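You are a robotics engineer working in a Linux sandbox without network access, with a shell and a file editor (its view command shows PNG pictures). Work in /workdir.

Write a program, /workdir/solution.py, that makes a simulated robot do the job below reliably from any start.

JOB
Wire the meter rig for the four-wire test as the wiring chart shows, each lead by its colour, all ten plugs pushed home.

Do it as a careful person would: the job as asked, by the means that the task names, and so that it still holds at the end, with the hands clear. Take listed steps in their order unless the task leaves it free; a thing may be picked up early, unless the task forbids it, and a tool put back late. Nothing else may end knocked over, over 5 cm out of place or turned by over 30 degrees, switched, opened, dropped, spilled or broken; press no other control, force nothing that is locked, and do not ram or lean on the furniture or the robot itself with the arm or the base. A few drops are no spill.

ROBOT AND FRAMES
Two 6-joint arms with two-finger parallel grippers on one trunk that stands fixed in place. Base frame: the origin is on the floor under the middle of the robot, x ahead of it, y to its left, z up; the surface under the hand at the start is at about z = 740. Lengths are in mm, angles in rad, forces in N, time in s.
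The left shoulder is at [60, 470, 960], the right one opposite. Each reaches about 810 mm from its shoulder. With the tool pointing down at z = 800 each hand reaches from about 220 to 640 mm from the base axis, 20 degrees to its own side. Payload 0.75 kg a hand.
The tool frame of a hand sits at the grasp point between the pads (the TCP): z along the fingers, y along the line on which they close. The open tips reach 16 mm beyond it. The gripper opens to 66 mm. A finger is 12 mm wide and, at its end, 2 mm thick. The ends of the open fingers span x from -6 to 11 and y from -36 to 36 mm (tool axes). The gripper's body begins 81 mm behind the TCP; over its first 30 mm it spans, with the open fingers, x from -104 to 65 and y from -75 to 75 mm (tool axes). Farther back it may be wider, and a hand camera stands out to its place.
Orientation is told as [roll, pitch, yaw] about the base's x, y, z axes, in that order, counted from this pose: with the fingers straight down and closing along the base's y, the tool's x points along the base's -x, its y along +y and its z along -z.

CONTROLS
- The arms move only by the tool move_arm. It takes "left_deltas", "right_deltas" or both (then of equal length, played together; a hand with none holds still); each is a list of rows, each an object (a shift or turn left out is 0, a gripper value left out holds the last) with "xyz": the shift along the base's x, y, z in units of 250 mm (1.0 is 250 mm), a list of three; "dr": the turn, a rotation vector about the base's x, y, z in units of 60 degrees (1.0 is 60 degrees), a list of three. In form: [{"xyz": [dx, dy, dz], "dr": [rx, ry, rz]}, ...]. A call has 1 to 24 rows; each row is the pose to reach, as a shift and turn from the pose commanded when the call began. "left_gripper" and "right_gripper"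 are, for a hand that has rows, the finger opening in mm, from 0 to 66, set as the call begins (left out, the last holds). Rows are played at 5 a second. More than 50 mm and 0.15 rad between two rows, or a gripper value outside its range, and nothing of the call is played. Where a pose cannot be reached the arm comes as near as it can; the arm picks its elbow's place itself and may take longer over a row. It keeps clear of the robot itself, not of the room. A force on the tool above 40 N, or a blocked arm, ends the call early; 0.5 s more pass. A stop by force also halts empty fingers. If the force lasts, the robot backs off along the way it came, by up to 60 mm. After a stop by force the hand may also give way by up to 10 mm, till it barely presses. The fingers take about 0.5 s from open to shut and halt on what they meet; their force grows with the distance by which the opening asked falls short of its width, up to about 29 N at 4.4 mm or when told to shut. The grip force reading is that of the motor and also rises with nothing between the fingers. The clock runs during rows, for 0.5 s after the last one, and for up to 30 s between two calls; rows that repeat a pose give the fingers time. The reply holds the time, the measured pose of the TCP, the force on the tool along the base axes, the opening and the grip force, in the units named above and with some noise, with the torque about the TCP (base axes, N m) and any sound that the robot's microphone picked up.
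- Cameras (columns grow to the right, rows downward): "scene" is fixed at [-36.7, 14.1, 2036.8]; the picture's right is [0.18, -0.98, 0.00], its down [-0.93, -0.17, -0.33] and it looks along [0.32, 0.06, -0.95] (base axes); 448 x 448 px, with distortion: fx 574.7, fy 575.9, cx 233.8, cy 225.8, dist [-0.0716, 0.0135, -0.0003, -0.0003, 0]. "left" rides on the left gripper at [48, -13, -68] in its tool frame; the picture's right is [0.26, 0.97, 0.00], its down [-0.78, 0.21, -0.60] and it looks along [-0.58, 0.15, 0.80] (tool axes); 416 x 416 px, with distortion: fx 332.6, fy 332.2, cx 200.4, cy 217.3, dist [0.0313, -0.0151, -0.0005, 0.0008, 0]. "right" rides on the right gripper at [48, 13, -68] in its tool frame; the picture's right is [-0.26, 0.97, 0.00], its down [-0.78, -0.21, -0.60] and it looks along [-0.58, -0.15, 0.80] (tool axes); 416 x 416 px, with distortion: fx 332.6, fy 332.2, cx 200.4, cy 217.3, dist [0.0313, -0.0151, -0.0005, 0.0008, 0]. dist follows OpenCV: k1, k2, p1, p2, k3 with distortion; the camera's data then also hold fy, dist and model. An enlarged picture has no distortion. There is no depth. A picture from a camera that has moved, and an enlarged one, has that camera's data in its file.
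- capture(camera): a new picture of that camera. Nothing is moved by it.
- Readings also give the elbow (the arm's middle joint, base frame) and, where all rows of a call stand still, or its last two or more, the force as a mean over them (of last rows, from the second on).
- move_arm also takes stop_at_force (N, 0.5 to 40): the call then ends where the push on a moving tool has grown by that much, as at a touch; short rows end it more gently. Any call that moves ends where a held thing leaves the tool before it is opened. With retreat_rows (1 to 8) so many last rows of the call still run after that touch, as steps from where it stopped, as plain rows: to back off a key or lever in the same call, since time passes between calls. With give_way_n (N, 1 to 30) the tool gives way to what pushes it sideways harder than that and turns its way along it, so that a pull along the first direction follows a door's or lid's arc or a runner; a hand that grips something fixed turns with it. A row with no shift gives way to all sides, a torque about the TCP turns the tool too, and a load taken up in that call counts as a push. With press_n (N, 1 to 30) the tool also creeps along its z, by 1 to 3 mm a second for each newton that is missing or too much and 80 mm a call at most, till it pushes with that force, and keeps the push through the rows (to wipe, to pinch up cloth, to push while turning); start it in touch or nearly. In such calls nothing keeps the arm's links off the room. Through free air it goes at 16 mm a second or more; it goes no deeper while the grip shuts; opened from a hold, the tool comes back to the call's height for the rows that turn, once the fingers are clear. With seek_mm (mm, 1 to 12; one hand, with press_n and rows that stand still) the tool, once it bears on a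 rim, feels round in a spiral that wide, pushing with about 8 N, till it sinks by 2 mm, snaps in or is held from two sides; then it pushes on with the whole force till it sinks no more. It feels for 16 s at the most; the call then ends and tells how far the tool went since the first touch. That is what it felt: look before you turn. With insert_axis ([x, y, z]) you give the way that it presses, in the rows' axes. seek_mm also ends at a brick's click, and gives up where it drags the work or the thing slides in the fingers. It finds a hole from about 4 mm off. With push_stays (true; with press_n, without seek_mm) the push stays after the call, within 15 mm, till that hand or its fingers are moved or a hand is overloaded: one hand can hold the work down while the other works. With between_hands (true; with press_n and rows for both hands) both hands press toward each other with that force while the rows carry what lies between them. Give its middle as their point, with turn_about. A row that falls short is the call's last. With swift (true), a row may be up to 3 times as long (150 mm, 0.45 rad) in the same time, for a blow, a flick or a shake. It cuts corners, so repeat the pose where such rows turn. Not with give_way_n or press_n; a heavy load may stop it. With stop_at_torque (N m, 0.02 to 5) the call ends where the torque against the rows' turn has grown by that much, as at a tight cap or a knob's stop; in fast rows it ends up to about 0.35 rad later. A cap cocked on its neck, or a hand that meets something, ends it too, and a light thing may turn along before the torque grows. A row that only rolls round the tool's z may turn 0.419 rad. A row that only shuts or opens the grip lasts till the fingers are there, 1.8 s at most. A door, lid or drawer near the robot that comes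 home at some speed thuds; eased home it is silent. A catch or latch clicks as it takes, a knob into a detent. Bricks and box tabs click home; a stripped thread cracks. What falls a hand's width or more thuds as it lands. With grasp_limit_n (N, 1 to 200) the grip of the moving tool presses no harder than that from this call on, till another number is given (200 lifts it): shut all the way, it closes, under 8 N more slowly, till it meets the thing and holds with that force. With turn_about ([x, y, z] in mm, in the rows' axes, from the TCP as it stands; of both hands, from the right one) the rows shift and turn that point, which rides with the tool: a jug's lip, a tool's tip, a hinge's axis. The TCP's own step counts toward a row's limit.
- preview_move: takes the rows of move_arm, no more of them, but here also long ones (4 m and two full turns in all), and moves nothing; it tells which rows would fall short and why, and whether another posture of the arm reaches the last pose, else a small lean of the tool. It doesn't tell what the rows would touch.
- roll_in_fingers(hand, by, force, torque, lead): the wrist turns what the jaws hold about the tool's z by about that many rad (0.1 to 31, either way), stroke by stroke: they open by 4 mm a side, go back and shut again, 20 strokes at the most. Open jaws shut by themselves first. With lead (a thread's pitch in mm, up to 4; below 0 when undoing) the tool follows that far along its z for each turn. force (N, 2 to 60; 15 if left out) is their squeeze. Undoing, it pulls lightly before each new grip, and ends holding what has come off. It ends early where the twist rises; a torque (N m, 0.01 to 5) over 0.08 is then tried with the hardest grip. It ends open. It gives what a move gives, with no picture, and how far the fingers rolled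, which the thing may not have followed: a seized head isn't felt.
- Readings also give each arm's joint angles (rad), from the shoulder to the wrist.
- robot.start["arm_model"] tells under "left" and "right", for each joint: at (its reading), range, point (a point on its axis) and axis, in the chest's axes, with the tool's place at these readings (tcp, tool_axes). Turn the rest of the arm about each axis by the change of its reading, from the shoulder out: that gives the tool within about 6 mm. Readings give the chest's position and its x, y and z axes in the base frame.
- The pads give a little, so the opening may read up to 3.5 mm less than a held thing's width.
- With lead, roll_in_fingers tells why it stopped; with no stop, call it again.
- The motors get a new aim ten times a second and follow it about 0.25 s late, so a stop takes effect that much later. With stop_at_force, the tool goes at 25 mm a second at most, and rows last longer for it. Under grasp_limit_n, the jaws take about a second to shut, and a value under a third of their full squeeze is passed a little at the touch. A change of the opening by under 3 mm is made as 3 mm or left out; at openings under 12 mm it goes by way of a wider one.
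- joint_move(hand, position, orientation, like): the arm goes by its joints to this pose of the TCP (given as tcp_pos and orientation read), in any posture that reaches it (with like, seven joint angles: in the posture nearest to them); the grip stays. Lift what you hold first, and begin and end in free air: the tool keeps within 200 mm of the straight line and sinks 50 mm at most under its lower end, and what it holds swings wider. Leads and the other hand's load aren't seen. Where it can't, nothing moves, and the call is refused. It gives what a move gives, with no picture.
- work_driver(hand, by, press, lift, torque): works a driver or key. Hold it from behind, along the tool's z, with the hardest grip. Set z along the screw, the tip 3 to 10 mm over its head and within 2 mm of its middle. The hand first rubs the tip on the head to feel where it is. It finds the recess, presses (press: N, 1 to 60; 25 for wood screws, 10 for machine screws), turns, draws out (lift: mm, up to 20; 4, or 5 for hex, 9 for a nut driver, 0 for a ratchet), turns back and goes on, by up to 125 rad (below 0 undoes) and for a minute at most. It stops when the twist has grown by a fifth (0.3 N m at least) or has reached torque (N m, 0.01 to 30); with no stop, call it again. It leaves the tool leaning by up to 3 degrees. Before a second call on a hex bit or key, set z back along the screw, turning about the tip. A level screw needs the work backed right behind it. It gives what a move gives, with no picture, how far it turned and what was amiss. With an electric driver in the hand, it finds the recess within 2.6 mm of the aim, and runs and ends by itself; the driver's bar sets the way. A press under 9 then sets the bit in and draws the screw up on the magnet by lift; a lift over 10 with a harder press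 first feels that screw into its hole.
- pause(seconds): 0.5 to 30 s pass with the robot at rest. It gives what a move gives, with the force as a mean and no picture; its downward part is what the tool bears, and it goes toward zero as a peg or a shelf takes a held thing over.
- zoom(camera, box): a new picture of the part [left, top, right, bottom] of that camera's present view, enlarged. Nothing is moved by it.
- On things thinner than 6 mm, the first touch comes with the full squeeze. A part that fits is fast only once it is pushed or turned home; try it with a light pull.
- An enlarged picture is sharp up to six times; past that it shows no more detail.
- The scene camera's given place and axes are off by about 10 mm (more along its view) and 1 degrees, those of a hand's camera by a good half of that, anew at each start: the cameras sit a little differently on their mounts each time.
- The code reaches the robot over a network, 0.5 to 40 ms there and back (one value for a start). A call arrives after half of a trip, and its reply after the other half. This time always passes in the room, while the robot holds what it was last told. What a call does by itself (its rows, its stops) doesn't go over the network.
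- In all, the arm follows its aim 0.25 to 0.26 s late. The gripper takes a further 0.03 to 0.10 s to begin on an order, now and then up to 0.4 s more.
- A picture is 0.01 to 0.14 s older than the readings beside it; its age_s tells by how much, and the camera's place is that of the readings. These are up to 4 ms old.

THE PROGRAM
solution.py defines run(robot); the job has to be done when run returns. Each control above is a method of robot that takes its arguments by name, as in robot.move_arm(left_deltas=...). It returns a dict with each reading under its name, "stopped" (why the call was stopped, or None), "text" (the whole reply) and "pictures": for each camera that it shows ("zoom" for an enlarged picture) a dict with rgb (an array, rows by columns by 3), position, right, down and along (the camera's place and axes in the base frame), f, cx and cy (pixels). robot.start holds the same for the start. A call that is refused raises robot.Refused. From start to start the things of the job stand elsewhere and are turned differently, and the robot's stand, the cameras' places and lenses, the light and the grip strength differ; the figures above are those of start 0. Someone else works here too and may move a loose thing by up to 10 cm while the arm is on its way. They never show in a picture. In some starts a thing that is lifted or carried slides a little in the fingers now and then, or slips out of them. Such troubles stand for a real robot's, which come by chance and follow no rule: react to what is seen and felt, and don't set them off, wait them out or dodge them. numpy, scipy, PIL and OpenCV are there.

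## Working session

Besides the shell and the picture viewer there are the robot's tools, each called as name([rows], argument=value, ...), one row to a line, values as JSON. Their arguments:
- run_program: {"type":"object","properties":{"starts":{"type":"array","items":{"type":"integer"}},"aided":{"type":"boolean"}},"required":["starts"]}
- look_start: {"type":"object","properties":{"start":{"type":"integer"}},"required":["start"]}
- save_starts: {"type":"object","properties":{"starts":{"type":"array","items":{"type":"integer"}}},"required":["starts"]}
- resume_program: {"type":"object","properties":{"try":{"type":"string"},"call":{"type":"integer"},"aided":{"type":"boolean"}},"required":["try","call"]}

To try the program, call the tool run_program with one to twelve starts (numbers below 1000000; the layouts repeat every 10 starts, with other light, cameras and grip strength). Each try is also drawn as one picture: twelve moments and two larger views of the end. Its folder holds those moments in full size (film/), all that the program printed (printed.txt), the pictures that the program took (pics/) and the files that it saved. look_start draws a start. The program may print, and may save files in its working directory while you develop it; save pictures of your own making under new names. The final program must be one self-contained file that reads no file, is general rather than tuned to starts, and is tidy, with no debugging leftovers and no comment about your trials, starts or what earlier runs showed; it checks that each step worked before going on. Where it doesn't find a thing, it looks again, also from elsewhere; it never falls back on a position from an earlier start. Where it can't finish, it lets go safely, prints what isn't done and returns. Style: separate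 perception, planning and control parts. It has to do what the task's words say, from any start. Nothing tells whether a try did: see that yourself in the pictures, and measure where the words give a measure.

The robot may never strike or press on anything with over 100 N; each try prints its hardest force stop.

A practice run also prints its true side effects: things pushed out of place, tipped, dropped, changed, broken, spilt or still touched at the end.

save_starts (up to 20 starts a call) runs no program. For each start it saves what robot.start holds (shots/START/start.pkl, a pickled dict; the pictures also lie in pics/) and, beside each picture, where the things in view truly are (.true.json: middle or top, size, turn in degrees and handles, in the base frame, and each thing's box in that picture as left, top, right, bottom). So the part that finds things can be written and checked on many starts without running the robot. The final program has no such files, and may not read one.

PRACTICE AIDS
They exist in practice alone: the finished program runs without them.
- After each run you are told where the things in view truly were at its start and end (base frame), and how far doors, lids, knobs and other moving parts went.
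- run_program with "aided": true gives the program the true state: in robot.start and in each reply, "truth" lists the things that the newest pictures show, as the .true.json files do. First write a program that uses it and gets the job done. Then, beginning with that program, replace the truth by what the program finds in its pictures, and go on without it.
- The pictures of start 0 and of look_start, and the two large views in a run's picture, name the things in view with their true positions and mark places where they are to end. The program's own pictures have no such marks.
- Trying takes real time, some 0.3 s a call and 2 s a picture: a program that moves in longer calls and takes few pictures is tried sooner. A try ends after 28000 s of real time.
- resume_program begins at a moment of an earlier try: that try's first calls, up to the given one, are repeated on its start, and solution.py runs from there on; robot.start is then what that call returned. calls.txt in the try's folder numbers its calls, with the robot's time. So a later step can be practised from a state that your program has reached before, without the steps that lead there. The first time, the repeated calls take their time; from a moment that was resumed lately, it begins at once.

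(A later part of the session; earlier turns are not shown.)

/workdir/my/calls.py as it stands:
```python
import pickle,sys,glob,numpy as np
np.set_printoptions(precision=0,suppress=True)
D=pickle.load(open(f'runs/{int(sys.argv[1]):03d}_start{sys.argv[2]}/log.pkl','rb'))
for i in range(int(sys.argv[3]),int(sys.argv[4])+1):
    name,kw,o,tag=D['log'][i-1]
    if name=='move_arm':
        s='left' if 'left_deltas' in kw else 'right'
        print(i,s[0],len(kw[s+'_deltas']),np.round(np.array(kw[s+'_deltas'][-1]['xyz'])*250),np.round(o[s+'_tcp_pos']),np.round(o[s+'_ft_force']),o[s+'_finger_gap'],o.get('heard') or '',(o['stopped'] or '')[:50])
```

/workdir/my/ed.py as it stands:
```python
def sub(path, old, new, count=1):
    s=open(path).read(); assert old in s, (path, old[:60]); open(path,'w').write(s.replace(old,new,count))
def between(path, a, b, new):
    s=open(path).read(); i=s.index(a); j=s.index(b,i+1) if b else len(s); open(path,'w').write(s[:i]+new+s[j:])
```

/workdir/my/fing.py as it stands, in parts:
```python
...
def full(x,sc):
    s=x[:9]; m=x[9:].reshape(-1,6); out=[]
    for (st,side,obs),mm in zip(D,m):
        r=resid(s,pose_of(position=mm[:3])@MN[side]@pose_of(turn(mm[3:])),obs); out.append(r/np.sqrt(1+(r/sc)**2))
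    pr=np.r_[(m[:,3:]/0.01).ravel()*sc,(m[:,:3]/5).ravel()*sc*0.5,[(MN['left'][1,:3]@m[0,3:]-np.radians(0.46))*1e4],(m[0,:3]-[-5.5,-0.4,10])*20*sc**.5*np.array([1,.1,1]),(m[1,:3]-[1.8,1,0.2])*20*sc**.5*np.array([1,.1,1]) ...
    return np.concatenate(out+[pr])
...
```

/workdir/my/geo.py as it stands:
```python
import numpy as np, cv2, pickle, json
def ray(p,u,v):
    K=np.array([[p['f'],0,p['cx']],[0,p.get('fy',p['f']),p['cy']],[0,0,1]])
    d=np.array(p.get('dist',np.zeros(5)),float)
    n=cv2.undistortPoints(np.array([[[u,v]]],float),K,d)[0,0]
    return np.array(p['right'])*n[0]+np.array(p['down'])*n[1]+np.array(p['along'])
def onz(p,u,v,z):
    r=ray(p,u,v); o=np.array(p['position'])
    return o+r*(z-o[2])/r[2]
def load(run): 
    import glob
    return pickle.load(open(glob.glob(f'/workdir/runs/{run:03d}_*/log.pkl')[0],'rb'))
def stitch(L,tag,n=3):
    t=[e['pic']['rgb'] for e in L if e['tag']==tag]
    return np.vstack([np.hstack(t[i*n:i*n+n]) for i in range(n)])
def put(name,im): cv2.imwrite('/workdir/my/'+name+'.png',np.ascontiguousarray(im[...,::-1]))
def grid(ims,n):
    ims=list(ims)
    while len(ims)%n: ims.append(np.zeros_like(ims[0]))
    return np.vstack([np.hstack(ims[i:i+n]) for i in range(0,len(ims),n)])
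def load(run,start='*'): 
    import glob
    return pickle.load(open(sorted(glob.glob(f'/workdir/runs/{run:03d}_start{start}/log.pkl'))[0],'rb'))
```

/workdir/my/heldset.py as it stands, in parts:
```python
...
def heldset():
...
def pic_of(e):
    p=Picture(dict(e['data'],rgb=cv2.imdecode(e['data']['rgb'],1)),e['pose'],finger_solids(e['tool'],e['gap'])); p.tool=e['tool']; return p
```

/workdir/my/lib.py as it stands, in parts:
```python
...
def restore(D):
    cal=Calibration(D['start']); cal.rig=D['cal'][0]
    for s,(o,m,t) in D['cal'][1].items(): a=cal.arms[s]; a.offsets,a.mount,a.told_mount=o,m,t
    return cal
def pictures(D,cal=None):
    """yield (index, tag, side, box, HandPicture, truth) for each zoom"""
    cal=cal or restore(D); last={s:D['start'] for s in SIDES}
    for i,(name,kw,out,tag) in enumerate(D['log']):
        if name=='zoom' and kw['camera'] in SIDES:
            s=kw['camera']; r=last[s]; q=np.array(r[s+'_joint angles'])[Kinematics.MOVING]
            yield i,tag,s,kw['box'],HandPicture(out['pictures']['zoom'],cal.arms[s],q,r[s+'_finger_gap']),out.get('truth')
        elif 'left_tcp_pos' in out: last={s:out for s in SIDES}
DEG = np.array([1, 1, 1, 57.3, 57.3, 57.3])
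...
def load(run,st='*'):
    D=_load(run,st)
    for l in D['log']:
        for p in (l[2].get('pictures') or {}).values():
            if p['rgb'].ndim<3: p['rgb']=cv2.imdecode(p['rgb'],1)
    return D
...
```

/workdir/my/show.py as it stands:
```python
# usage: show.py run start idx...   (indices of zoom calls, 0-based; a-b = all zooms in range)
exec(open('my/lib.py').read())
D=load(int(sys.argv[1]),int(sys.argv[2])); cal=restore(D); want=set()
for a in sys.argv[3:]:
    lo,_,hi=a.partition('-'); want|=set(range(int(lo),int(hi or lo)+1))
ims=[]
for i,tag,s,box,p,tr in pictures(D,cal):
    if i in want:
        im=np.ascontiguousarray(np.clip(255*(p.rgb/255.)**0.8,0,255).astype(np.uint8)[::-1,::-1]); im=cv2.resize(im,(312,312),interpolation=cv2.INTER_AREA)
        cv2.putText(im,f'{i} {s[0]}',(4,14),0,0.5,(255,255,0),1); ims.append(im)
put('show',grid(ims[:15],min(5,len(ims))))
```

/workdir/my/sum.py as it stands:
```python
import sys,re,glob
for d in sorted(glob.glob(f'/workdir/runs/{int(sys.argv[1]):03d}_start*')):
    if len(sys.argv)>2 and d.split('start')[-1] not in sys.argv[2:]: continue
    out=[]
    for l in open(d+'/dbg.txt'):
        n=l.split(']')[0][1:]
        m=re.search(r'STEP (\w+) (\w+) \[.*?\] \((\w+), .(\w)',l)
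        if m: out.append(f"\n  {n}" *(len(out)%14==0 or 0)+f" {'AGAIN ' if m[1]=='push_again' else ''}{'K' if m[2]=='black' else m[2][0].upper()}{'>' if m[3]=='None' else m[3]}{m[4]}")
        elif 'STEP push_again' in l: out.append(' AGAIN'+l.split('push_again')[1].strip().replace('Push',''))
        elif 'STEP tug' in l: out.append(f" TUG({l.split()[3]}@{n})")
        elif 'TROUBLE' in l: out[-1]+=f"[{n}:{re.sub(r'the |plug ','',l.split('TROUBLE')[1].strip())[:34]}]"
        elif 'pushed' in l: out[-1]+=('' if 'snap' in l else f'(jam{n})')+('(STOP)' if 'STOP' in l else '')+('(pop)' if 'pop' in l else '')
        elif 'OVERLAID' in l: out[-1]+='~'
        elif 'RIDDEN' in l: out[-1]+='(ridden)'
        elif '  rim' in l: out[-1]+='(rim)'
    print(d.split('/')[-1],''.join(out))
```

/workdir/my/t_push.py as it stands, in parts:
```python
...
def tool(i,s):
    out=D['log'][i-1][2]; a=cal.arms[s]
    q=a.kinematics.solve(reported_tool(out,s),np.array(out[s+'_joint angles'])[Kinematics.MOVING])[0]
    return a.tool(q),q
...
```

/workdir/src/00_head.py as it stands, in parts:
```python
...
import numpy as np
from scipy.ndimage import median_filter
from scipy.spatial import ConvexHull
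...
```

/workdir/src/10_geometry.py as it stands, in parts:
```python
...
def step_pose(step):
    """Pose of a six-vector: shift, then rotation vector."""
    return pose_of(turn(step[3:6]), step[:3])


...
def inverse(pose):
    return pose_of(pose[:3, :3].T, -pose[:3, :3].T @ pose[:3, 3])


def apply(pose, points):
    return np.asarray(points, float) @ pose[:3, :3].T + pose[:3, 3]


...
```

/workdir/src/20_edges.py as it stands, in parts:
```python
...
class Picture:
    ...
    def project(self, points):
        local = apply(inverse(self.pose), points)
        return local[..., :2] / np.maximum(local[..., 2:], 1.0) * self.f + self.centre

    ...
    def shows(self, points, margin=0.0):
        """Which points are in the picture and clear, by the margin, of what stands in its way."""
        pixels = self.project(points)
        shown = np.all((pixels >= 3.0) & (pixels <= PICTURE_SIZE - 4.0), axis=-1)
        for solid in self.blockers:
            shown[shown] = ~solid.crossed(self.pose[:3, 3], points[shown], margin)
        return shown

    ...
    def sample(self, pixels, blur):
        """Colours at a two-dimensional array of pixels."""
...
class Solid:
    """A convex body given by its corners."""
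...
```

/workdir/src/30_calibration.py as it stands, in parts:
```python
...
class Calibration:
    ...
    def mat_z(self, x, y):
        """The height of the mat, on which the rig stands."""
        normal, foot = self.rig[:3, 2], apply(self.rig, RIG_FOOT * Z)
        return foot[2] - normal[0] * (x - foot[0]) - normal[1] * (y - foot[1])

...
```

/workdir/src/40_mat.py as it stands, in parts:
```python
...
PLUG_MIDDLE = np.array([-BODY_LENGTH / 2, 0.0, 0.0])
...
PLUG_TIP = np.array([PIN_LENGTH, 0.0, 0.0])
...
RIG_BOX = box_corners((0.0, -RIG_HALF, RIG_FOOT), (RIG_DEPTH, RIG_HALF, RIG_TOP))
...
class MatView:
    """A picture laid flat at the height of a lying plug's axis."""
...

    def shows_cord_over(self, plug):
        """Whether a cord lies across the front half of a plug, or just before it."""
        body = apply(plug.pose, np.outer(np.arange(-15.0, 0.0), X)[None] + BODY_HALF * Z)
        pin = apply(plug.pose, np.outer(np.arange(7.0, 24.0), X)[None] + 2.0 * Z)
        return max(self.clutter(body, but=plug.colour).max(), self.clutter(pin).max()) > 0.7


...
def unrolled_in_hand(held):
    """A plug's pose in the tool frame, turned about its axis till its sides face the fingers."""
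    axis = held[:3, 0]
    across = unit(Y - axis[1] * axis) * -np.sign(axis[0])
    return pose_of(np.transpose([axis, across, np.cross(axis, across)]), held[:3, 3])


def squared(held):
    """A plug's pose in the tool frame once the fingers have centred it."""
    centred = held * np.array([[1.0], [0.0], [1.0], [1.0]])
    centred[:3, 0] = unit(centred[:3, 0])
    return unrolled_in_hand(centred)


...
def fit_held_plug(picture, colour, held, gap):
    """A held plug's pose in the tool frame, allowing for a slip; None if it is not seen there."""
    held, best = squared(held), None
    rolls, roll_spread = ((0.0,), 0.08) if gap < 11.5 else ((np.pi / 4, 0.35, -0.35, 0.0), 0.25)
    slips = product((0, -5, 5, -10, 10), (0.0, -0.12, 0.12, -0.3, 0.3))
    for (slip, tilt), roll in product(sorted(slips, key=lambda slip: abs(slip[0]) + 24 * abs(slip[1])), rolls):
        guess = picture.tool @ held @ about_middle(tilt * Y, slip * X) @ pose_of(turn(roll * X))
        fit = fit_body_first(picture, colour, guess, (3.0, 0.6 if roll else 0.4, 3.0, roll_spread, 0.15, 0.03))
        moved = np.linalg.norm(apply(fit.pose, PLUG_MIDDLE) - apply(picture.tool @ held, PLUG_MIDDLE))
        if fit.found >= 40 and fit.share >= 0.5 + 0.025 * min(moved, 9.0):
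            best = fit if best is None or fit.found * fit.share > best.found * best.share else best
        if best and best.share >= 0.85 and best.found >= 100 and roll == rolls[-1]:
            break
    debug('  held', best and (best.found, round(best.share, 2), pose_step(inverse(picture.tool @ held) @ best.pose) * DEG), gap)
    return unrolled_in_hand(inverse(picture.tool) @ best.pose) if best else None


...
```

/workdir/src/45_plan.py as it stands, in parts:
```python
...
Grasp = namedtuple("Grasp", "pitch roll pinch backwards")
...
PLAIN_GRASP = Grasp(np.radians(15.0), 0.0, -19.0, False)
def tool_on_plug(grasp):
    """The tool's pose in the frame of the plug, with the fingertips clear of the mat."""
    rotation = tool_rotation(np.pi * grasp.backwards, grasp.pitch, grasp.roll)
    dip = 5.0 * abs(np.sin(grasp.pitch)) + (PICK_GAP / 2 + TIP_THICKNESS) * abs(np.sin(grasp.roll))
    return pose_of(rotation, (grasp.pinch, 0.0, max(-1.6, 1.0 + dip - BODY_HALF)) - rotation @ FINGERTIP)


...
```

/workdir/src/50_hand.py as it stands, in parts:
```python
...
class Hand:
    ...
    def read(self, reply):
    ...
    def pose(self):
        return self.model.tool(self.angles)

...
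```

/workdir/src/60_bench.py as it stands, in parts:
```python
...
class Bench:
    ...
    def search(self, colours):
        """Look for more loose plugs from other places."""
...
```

```bash
cd /workdir && cat > my/t_held9.py <<'P'
exec(open('my/heldset.py').read())
S=heldset(); G={}
for d in sorted(glob.glob('runs/02[45]_*')+glob.glob('runs/030_*')):
    run,st=map(int,re.findall(r'\d+',d)); held=None
    for l in open(d+'/dbg.txt'):
        if 'STEP push_again' in l: held=inverse(tool_on_plug(PLAIN_GRASP))
        m=re.match(r'\[\d+\]\s+grasp \[(.*?)\] (\S+) (\w+)',l)
        if m:
            a=np.radians([float(x) for x in m[1].split()]); held=squared(inverse(tool_on_plug(Grasp(a[0],a[1],float(m[2]),m[3]=='True'))))
        m=re.match(r'\[(\d+)\]\s+held (.*)',l)
        if m and held is not None:
            k=run,st,int(m[1])-1; r=re.search(r'array\(\[(.*?)\]',l); g=held
            if r: held=unrolled_in_hand(squared(held)@step_pose(np.array([float(x) for x in r[1].split(',')])/DEG))
            G[k]=g,held
pickle.dump(G,open('my/held_guess.pkl','wb'))
def wp(pose): return np.degrees(np.arcsin(-pose[2,0]))
last=[]; rows=[]
def debug(*a): last.append(a)
part=int(sys.argv[1]); t0=time.process_time()
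for e in S[part::2]:
    k=e['run'],e['st'],e['i']
    if k not in G: continue
    p=pic_of(e); tp=wp(e['true']); g,old=G[k]
    f=fit_held_plug(p,e['colour'],g,e['gap']); eo=min((wp(p.tool@old)-s for s in (tp,-tp)),key=abs)
    if f is None: print('none',k,e['colour'],e['gap'],e['line'][:30]); continue
    en=min((wp(p.tool@f)-s for s in (tp,-tp)),key=abs); rows.append((eo,en,e['gap']))
    if abs(en+0.3)>2.5: print(k,e['colour'],e['gap'],'old',round(eo,1),'new',round(en,1),last[-1][1][:2],e['line'][6:30])
rows=np.array(rows)
for m in (rows[:,2]<11.5,rows[:,2]>=11.5): print(m.sum(),np.median(rows[m,:2],0),np.percentile(abs(rows[m,:2]+0.3),90,axis=0),(abs(rows[m,:2])>3).sum(0))
print((time.process_time()-t0)/len(rows))
P
python3 my/t_held9.py 0 > my/o0.txt & python3 my/t_held9.py 1 > my/o1.txt; wait; cat my/o0.txt my/o1.txt
```

```text
(24, 1, 586) blue 10.9 old 0.2 new 3.1 (135, 0.79)   held (122, 0.75, array
(25, 12, 175) red 10.9 old 0.3 new 2.9 (104, 0.81)   held (95, 0.75, array(
(25, 18, 1074) black 10.9 old -3.8 new -3.0 (108, 0.64)    held (120, 0.84, arra
(30, 12, 900) yellow 10.9 old 8.0 new 41.0 (143, 0.77)   held (77, 0.73, array(
(30, 12, 1624) yellow 12.9 old 18.1 new 26.0 (158, 0.84)    held (110, 0.85, arra
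(30, 12, 1999) yellow 10.9 old 5.6 new 9.7 (112, 0.79)    held (105, 0.75, arra
(30, 9, 953) yellow 10.7 old 4.5 new 4.5 (95, 0.58)   held (95, 0.57, array(
199 [-0.44 -0.21] [2.15 0.9 ] [16  4]
47 [-0.27 -0.29] [1.39 0.7 ] [1 1]
0.16886161815447154
(24, 1, 1003) blue 11.1 old 17.0 new 16.8 (56, 0.71)    held (53, 0.7, array(
(30, 12, 759) yellow 10.9 old 6.7 new 10.5 (77, 0.79)   held (70, 0.77, array(
(30, 12, 1014) yellow 12.2 old -17.9 new -15.3 (132, 0.63)    held (131, 0.64, arra
(30, 12, 2130) yellow 10.9 old -0.3 new 35.7 (139, 0.77)    held (118, 0.84, arra
197 [-0.29 -0.12] [2.59 0.85] [16  3]
48 [-0.28 -0.21] [1.92 0.87] [3 1]
0.20958132180816327
```

```bash
cd /workdir && python3 - <<'P'
exec(open('my/ed.py').read())
sub('src/40_mat.py','''        moved = np.linalg.norm(apply(fit.pose, PLUG_MIDDLE) - apply(picture.tool @ held, PLUG_MIDDLE))
        if fit.found >= 40 and fit.share >= 0.5 + 0.025 * min(moved, 9.0):''','''        moved = np.linalg.norm(apply(fit.pose, PLUG_TIP) - apply(picture.tool @ held, PLUG_TIP))
        if fit.found >= 40 and fit.share >= 0.5 + 0.02 * min(moved, 15.0):''')
P
python3 my/t_held9.py 0 > my/o0.txt & python3 my/t_held9.py 1 > my/o1.txt; wait; cat my/o0.txt my/o1.txt
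```

```text
(24, 1, 586) blue 10.9 old 0.2 new 3.1 (135, 0.79)   held (122, 0.75, array
(25, 12, 175) red 10.9 old 0.3 new 2.9 (104, 0.81)   held (95, 0.75, array(
(25, 18, 1074) black 10.9 old -3.8 new -3.0 (108, 0.64)    held (120, 0.84, arra
(30, 12, 1624) yellow 12.9 old 18.1 new 26.0 (158, 0.84)    held (110, 0.85, arra
(30, 12, 1999) yellow 10.9 old 5.6 new 9.7 (112, 0.79)    held (105, 0.75, arra
(30, 9, 953) yellow 10.7 old 4.5 new 4.5 (95, 0.58)   held (95, 0.57, array(
199 [-0.44 -0.22] [2.15 0.89] [16  3]
47 [-0.27 -0.29] [1.39 0.7 ] [1 1]
0.19921712210569106
none (24, 1, 1003) blue 11.1 [1004]   held (53, 0.7, array(
(30, 12, 759) yellow 10.9 old 6.7 new 10.5 (77, 0.79)   held (70, 0.77, array(
none (30, 12, 1014) yellow 12.2 [1015]   held (131, 0.64, arra
196 [-0.29 -0.13] [2.36 0.82] [15  1]
47 [-0.26 -0.2 ] [1.81 0.84] [2 0]
0.2677878515884774
```

```bash
cd /workdir && cat my/top.py; python3 my/sum.py 030 12 | cut -c1-1500; python3 my/top.py 030 12 100 700
```

```text
# usage: top.py run start [first last]  - top-down mosaic at each survey
exec(open('my/lib.py').read())
D=load(int(sys.argv[1]),int(sys.argv[2])); cal=restore(D); lo,hi=(int(sys.argv[3]),int(sys.argv[4])) if len(sys.argv)>3 else (0,9999)
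groups=[]
for i,tag,s,box,p,tr in pictures(D,cal):
    if tag=='survey' and lo<=i<=hi:
        if groups and groups[-1][-1][0]==i-1: groups[-1].append((i,p))
        else: groups.append([(i,p)])
x,y=np.mgrid[580:200:-1.55,440:-330:-1.55]; pts=np.stack([x,y,cal.mat_z(x,y)+5],-1); ims=[]
for g in groups[:15]:
    out=np.zeros(x.shape+(3,),np.float32); best=np.full(x.shape,1e9)
    for i,p in g:
        ok=p.shows(pts,1.5); d=np.where(ok,np.abs(y-p.pose[1,3]),1e9); c=p.sample(p.project(pts),0.5)
        out[d<best]=c[d<best]; best=np.minimum(best,d)
    im=np.ascontiguousarray(np.clip(255*(out/255.)**0.8,0,255).astype(np.uint8)); cv2.putText(im,str(g[-1][0]+1),(4,240),0,0.5,(255,255,0),1); ims.append(im)
put('show',grid(ims,3))
030_start12 
  127 K>l R1l~ R2l Y>l B9r B6l[412:blue did not go into its socket] K>r Y>l B6r Y4l(rim)(rim)[658:yellow did not go into its socket] K>l~ G>l Y>r~ Y3l[802:left arm was stopped: stopped in r][808:2 left arm was stopped: stopped in]
  826 Y3l~[845:left arm was stopped: stopped in r][851:2 left arm was stopped: stopped in] Y>r~ AGAINblue 9 right(jam962)(STOP) K>l[988:pictures do not agree on how black] Y>r~ K>l B6l(rim)[1144:blue did not go into its socket] B6r G>l Y>r G5l Y>r G8r[1429:fingers do not get down to green p] G8r
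  1506 Y>r~ Y>r Y>r Y>r K0l[1662:left arm was stopped: stopped in r] K0l~[1694:left arm was stopped: stopped in r] K7r[1756:black did not go into its socket] TUG(black@1812) K0l~ K7r Y4l~(rim)(rim)(rim) Y3l
```

View /workdir/my/show.png

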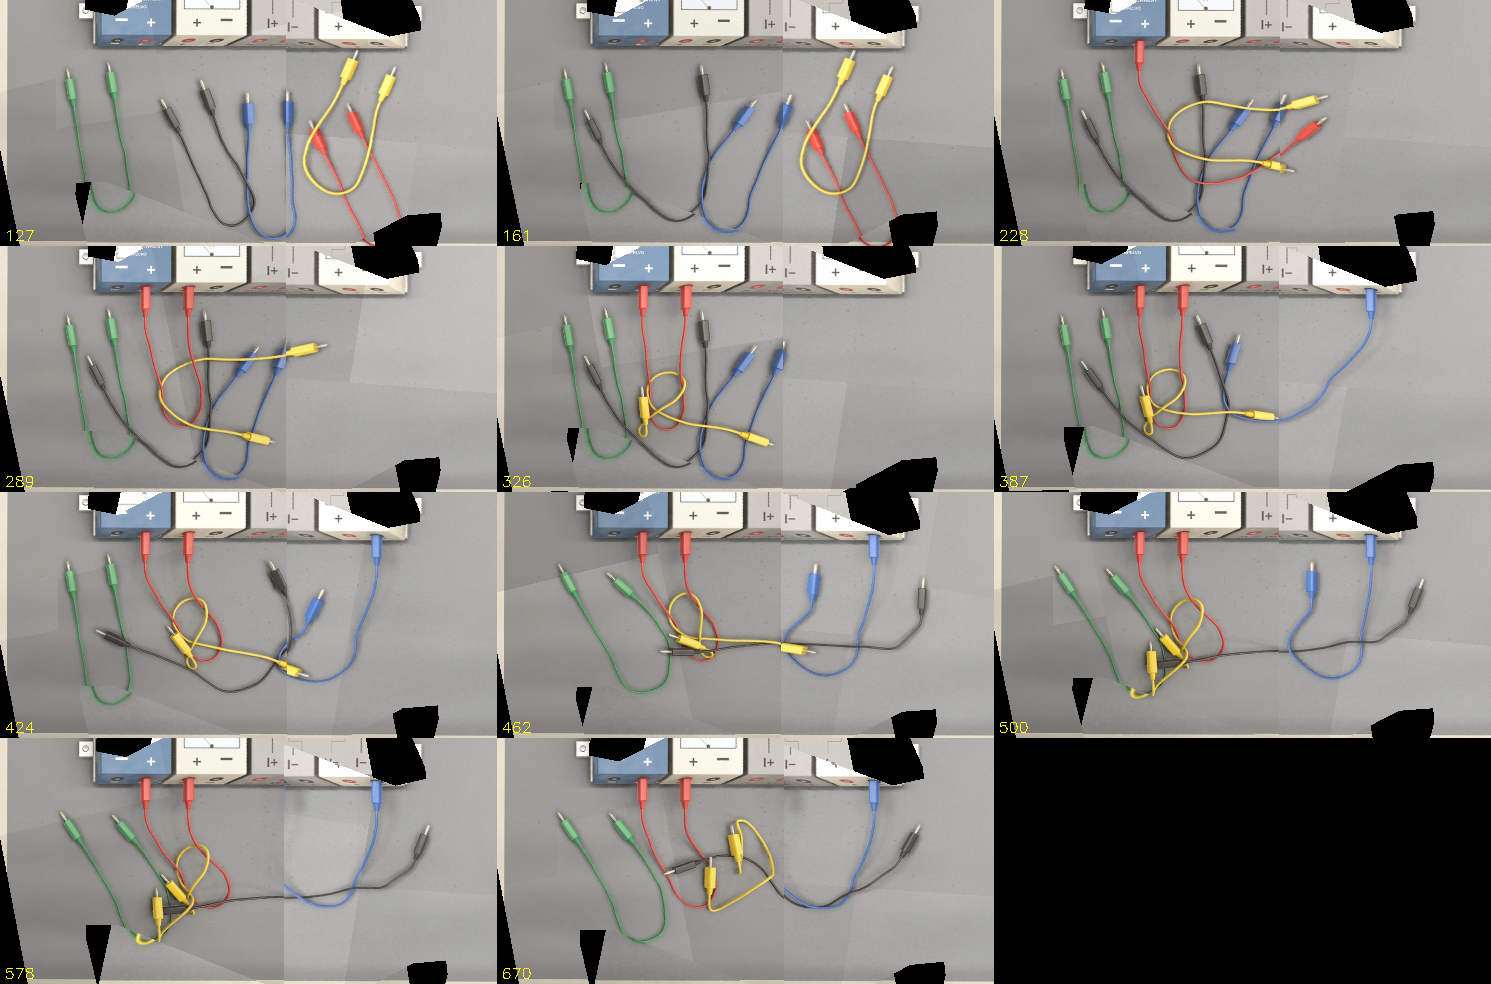

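```bash
cd /workdir && cat > my/firsts.py <<'P'
exec(open('my/lib.py').read())
ims=[]
for run,st in ((24,0),(24,1),(25,12),(24,3),(25,14),(25,15),(25,16),(24,7),(25,18),(30,9)):
    D=load(run,st); cal=restore(D); g=[]
    for i,tag,s,box,p,tr in pictures(D,cal):
        if tag=='survey': g.append(p)
        if len(g)==8: break
    x,y=np.mgrid[540:200:-1.25,450:-330:-1.25]; pts=np.stack([x,y,cal.mat_z(x,y)+3],-1)
    out=np.zeros(x.shape+(3,),np.float32); best=np.full(x.shape,1e9)
    for p in g:
        ok=p.shows(pts,1.5); d=np.where(ok,np.abs(y-p.pose[1,3]),1e9); c=p.sample(p.project(pts),0.5)
        out[d<best]=c[d<best]; best=np.minimum(best,d)
    im=np.ascontiguousarray(np.clip(255*(out/255.)**0.8,0,255).astype(np.uint8)); cv2.putText(im,str(st),(4,260),0,0.5,(255,255,0),1); ims.append(im)
put('show',grid(ims,3))
P
python3 my/firsts.py
```

```text
(no output)
```

View /workdir/my/show.png

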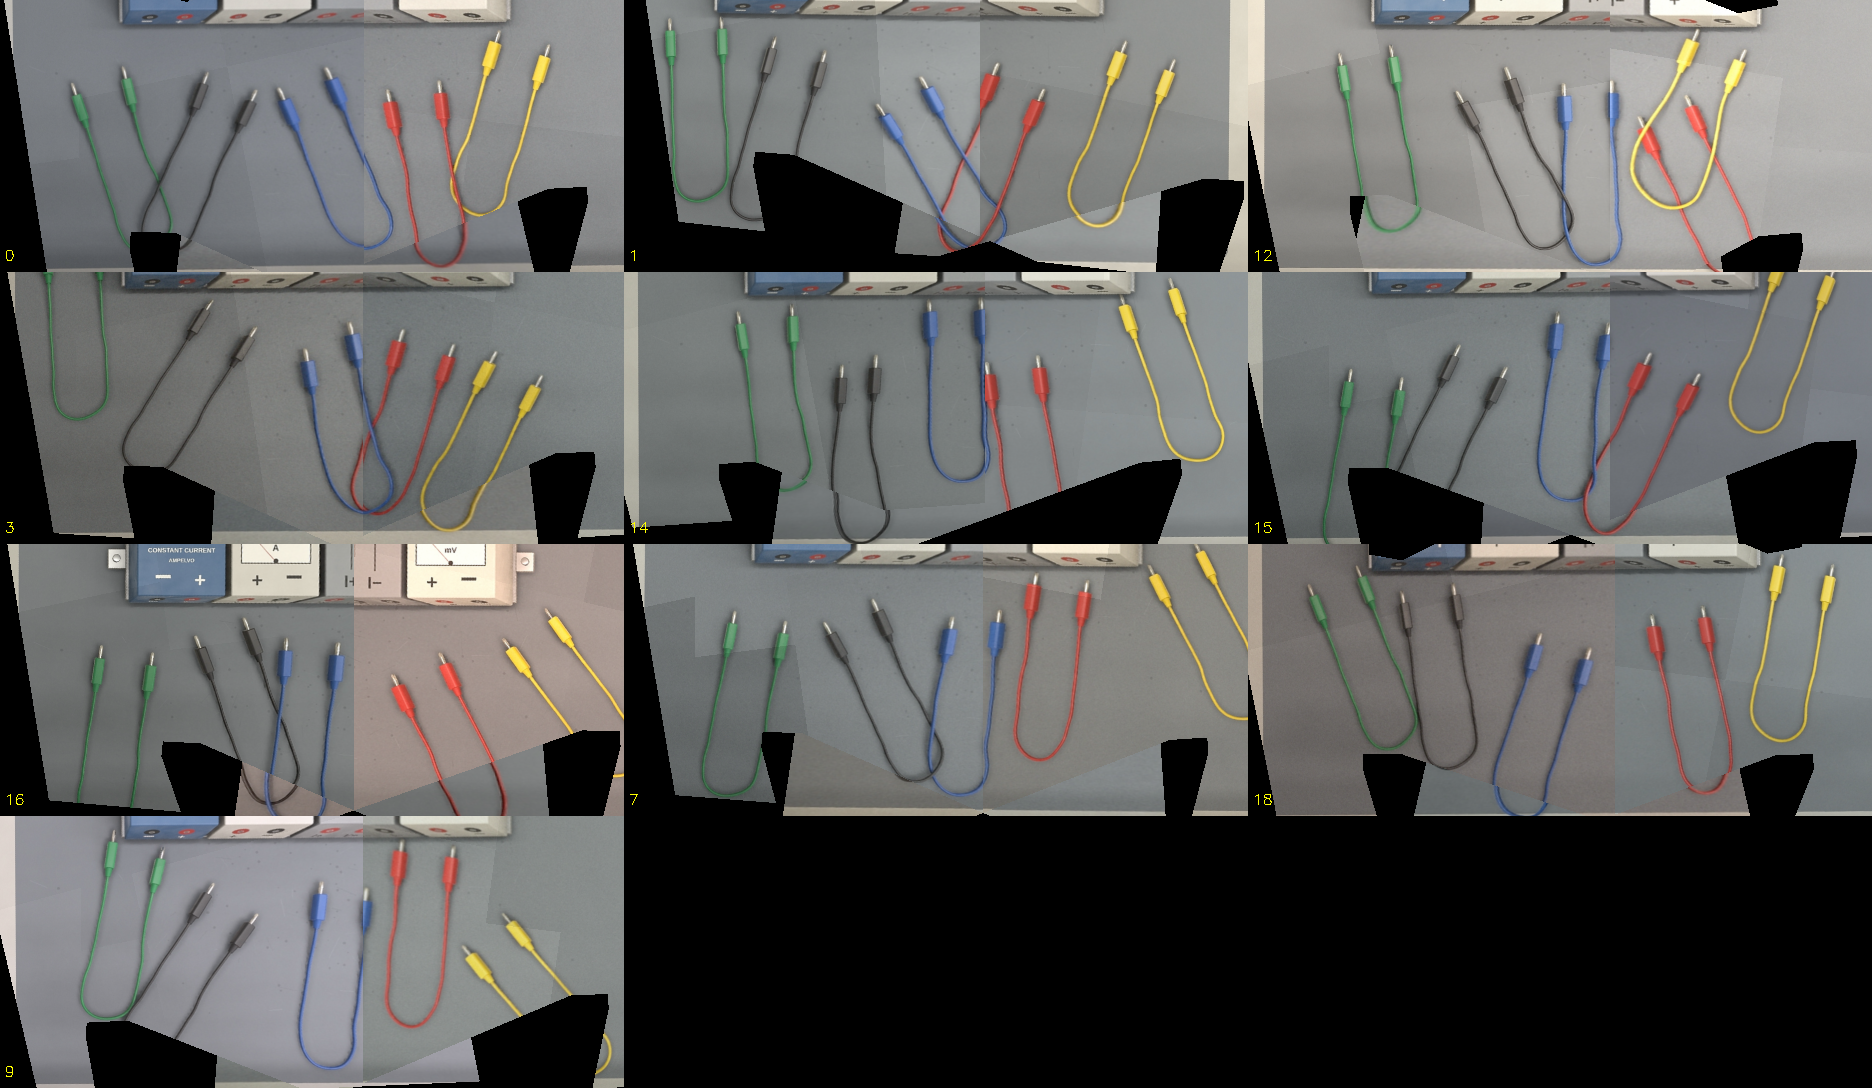

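```bash
cd /workdir && python3 my/calls.py 030 12 797 812 | cut -c1-200; python3 my/calls.py 030 12 840 854 | cut -c1-200; python3 my/calls.py 030 12 1655 1666 | cut -c1-200; grep -h " drag" runs/030_*/dbg.txt | awk '{print $3}' | sort -n | uniq -c | tr '\n' ' '; python3 my/show.py 030 12 790-812 830-850 1650-1660 1683-1692
```

```text
798 l 2 [ 5. 20.  4.] [368. -35. 824.] [ 14. -25.  -5.] 10.9  
799 l 2 [ 8. 34. -0.] [376.   1. 825.] [ 12. -20.  -5.] 10.9  
800 l 2 [ 8. 34. -0.] [384.  33. 827.] [ 12. -18.  -6.] 10.9  
801 l 2 [ 8. 34. -0.] [390.  57. 832.] [ 13. -22.  -7.] 10.9  
802 l 2 [ 7. 34. -0.] [390.  59. 845.] [-1. -2. -1.] 10.9  stopped in row 2 (left hand): the force on the too
803 l 1 [0. 0. 0.] [390.  59. 845.] [ 0. -2. -0.] 10.9  
804 l 8 [ -1.   3. -86.] [392.  62. 766.] [ 2. -5.  6.] 10.9  
805 l 3 [0. 0. 0.] [390.  57. 768.] [ 0. -1.  0.] 20.8  
806 l 2 [-5.  1. 19.] [389.  62. 777.] [ 12. -19.  -6.] 20.8  
807 l 4 [ 2. -2. 58.] [387.  62. 826.] [  8. -12. -10.] 20.1  
808 l 18 [ 20. 269. 232.] [385.  42. 846.] [ 2. -2. -2.] 64.4  stopped in row 2 (left hand): the force on the too
809 l 3 [0. 0. 0.] [386.  42. 847.] [ 2. -3. -4.] 62.7  
810 l 6 [-18.  10.  62.] [384.  37. 865.] [ 2. -3. -5.] 63.0  stopped in row 4 (left hand): the force on the too
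811 l 3 [0. 0. 0.] [385.  37. 865.] [ 4. -4. -6.] 63.0  
812 l 7 [-19.  11.  61.] [384.  34. 870.] [ 3. -1. -6.] 63.0  stopped in row 4 (left hand): the force on the too
840 l 7 [-45.  17.   4.] [370.  43. 768.] [ 11. -14.  -6.] 10.9  
841 l 7 [-1.  1. 54.] [370.  44. 816.] [  4.  -4. -10.] 10.9  
843 l 2 [ 9. 16.  5.] [380.  54. 826.] [ 14. -20.  -7.] 10.9  
844 l 2 [16. 32. -0.] [389.  70. 831.] [ 20. -31. -12.] 11.2  
845 l 2 [16. 32. -0.] [387.  64. 837.] [-2.  0. -3.] 10.9  stopped in row 2 (left hand): the force on the too
846 l 1 [0. 0. 0.] [387.  64. 837.] [-2.  1. -2.] 10.9  
847 l 7 [ -1.   3. -78.] [388.  66. 764.] [ 0. -2.  9.] 10.9  
848 l 3 [0. 0. 0.] [387.  65. 765.] [-0.  1.  0.] 22.1  
849 l 2 [-4.  3. 19.] [383.  71. 771.] [ 10. -14.  -8.] 22.8  
850 l 4 [ 2. -2. 58.] [385.  70. 821.] [  8. -12. -12.] 23.4  
851 l 17 [ 23. 261. 238.] [392.  88. 852.] [ 6. -8. -5.] 66.0  stopped in row 4 (left hand): the force on the too
852 l 3 [0. 0. 0.] [393.  88. 852.] [ 6. -9. -5.] 66.0  
853 l 7 [-14.  12.  61.] [392.  87. 855.] [ 2. -6. -5.] 66.0  stopped in row 4 (left hand): the force on the too
854 l 3 [0. 0. 0.] [392.  86. 854.] [ 3. -6. -5.] 66.0  
1655 l 1 [-2. -4.  3.] [354. -24. 760.] [-8. 16.  5.] 22.4  
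1656 l 1 [-2. -1.  2.] [353. -24. 760.] [-3. 10.  3.] 22.4  
1657 l 4 [0. 0. 0.] [353. -25. 761.] [-3. 10.  3.] 11.6  
1658 l 7 [ 3. -4. 71.] [354. -25. 811.] [ 3. -4. -7.] 10.9  
1660 l 2 [-7.  5.  3.] [353. -22. 821.] [ 15. -26.  -7.] 10.9  
1661 l 2 [-13.   6.  -0.] [353. -15. 824.] [ 21. -29.  -9.] 11.2  
1662 l 2 [-13.   5.  -0.] [364.  -9. 832.] [-0.  9. -0.] 10.9  stopped in row 2 (left hand): the force on the too
1663 l 1 [0. 0. 0.] [364. -10. 832.] [-0.  8. -1.] 10.9  
1664 l 7 [ -0.   3. -75.] [361. -13. 765.] [ 4. -2.  5.] 10.9  
1665 l 3 [0. 0. 0.] [365. -12. 765.] [-1.  3.  0.] 21.8  
1666 l 2 [-5. -1. 20.] [356.  -8. 768.] [ 11. -18.  -6.] 22.8  
     11 12.0      32 13.0      26 14.0      24 15.0      19 16.0      11 17.0       5 18.0       3 19.0       5 20.0       8 21.0       6 22.0       5 23.0       1 24.0       1 25.0       1 29.0       3 34.0       1 36.0 
```

View /workdir/my/show.png

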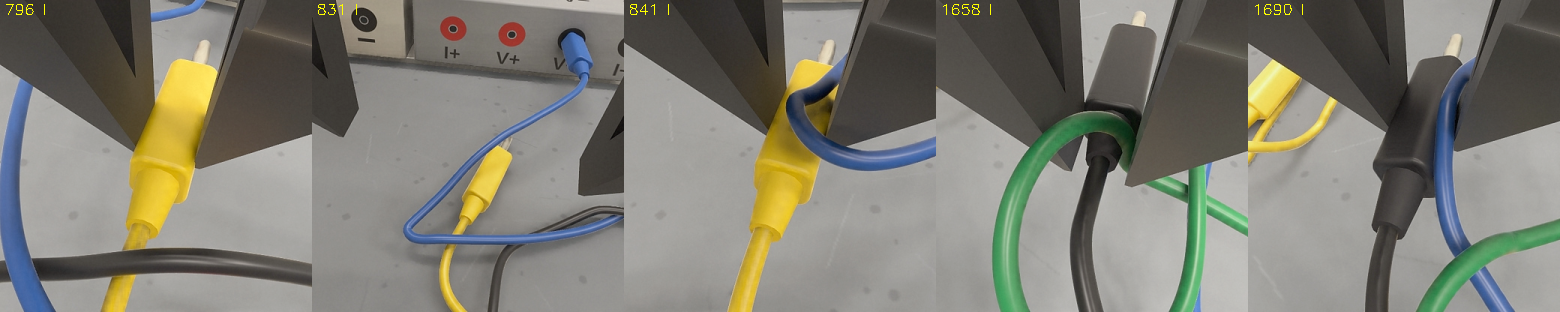

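```bash
cd /workdir && python3 - <<'P'
exec(open('my/ed.py').read())
sub('src/00_head.py','from scipy.ndimage import median_filter','from scipy.ndimage import map_coordinates, median_filter')
sub('src/40_mat.py','''    def shows_cord_over(self, plug):''','''    def crossings(self):
        """For each two colours, at how many cells the first lead is seen to lie across the second."""
        rays = np.arange(4.0, 9.0)[:, None, None] * np.c_[np.cos(self.HEADINGS), np.sin(self.HEADINGS)]
        counts = Counter()
        for upper, lower in permutations(self.shares, 2):
            cells = np.argwhere(self.shares[upper] > 0.8)
            round_about = map_coordinates(self.shares[lower], np.moveaxis(cells[:, None, None] + rays, -1, 0), order=1)
            counts[upper, lower] = np.sum(np.minimum(*np.split(round_about.mean(1), 2, axis=1)).max(1) > 0.7)
            debug_cross(upper, lower, self.points[tuple(cells[np.minimum(*np.split(round_about.mean(1), 2, axis=1)).max(1) > 0.7].T)])
        return counts

    def shows_cord_over(self, plug):''')
P
cat > my/t_cross.py <<'P'
exec(open('my/lib.py').read())
marks=[]
def debug_cross(u,l,p): marks.append((u,l,p))
ims=[]
cases=((24,0,0),(24,1,0),(25,12,0),(24,3,0),(25,15,0),(25,16,0),(24,7,0),(25,14,0),(30,9,0),(30,12,2),(30,12,5),(30,9,6))
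for run,st,k in cases:
    D=load(run,st); cal=restore(D); g=[]
    for i,tag,s,box,p,tr in pictures(D,cal):
        if tag=='survey': g.append(p)
        if len(g)==8*k+8: break
    g=g[-8:]; marks.clear()
    views=[MatView(p,cal,[Solid(apply(cal.rig,RIG_BOX))]) for p in g]; t0=time.time()
    C=sum((v.crossings() for v in views),Counter()); print(run,st,k,round(time.time()-t0,2),{f'{a[:3]}>{b[:3]}':int(n) for (a,b),n in C.items()})
    x,y=np.mgrid[540:200:-1.25,450:-330:-1.25]; pts=np.stack([x,y,cal.mat_z(x,y)+6],-1)
    out=np.zeros(x.shape+(3,),np.float32); best=np.full(x.shape,1e9)
    for p in g:
        ok=p.shows(pts,1.5); d=np.where(ok,np.abs(y-p.pose[1,3]),1e9); c=p.sample(p.project(pts),0.5)
        out[d<best]=c[d<best]; best=np.minimum(best,d)
    im=np.ascontiguousarray(np.clip(255*(out/255.)**0.8,0,255).astype(np.uint8)); cv2.putText(im,f'{st}/{k}',(4,260),0,0.5,(255,255,0),1); ims.append(im)
    for u,l,P in marks:
        for q in P[::3]: cv2.circle(im,(int((450-q[1])/1.25),int((540-q[0])/1.25)),9,(255,0,255),1)
put('show',grid(ims,3))
P
python3 my/t_cross.py
```

```text
24 0 0 0.42 {'gre>bla': 2, 'bla>gre': 4, 'red>yel': 34, 'red>bla': 5, 'yel>red': 2, 'blu>bla': 8, 'bla>red': 2}
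24 1 0 0.34 {'bla>gre': 2, 'blu>red': 19, 'blu>bla': 3, 'gre>bla': 1, 'red>blu': 8, 'red>bla': 1, 'bla>blu': 1}
25 12 0 0.42 {'red>yel': 2, 'yel>red': 87, 'blu>bla': 42, 'bla>blu': 14, 'bla>gre': 1}
24 3 0 0.49 {'red>bla': 5, 'blu>red': 20, 'blu>bla': 1, 'bla>red': 1, 'bla>blu': 3, 'red>blu': 3}
25 15 0 0.46 {'gre>bla': 1, 'red>bla': 4, 'blu>bla': 7, 'bla>red': 5, 'red>blu': 1, 'blu>red': 2}
25 16 0 0.36 {'gre>bla': 2, 'blu>bla': 21, 'bla>yel': 3}
24 7 0 0.51 {'blu>bla': 14, 'bla>blu': 10, 'bla>yel': 1}
25 14 0 0.44 {'blu>bla': 7, 'bla>gre': 1, 'bla>red': 1, 'bla>blu': 1}
30 9 0 0.34 {'red>bla': 8, 'blu>bla': 5, 'bla>blu': 1, 'gre>bla': 1}
30 12 2 0.43 {'red>yel': 40, 'yel>red': 23, 'gre>bla': 1, 'red>blu': 10, 'red>bla': 22, 'yel>blu': 57, 'yel>bla': 108, 'blu>bla': 12, 'bla>red': 1, 'bla>yel': 1, 'bla>blu': 4, 'red>gre': 51}
30 12 5 0.46 {'red>yel': 54, 'yel>bla': 18, 'bla>yel': 35, 'bla>gre': 6, 'yel>red': 30, 'yel>blu': 11, 'blu>bla': 14, 'bla>blu': 6, 'red>gre': 11, 'blu>yel': 2}
30 9 6 0.24 {'gre>bla': 42, 'gre>blu': 6, 'red>bla': 2, 'yel>red': 1, 'bla>red': 2, 'bla>yel': 1}
```

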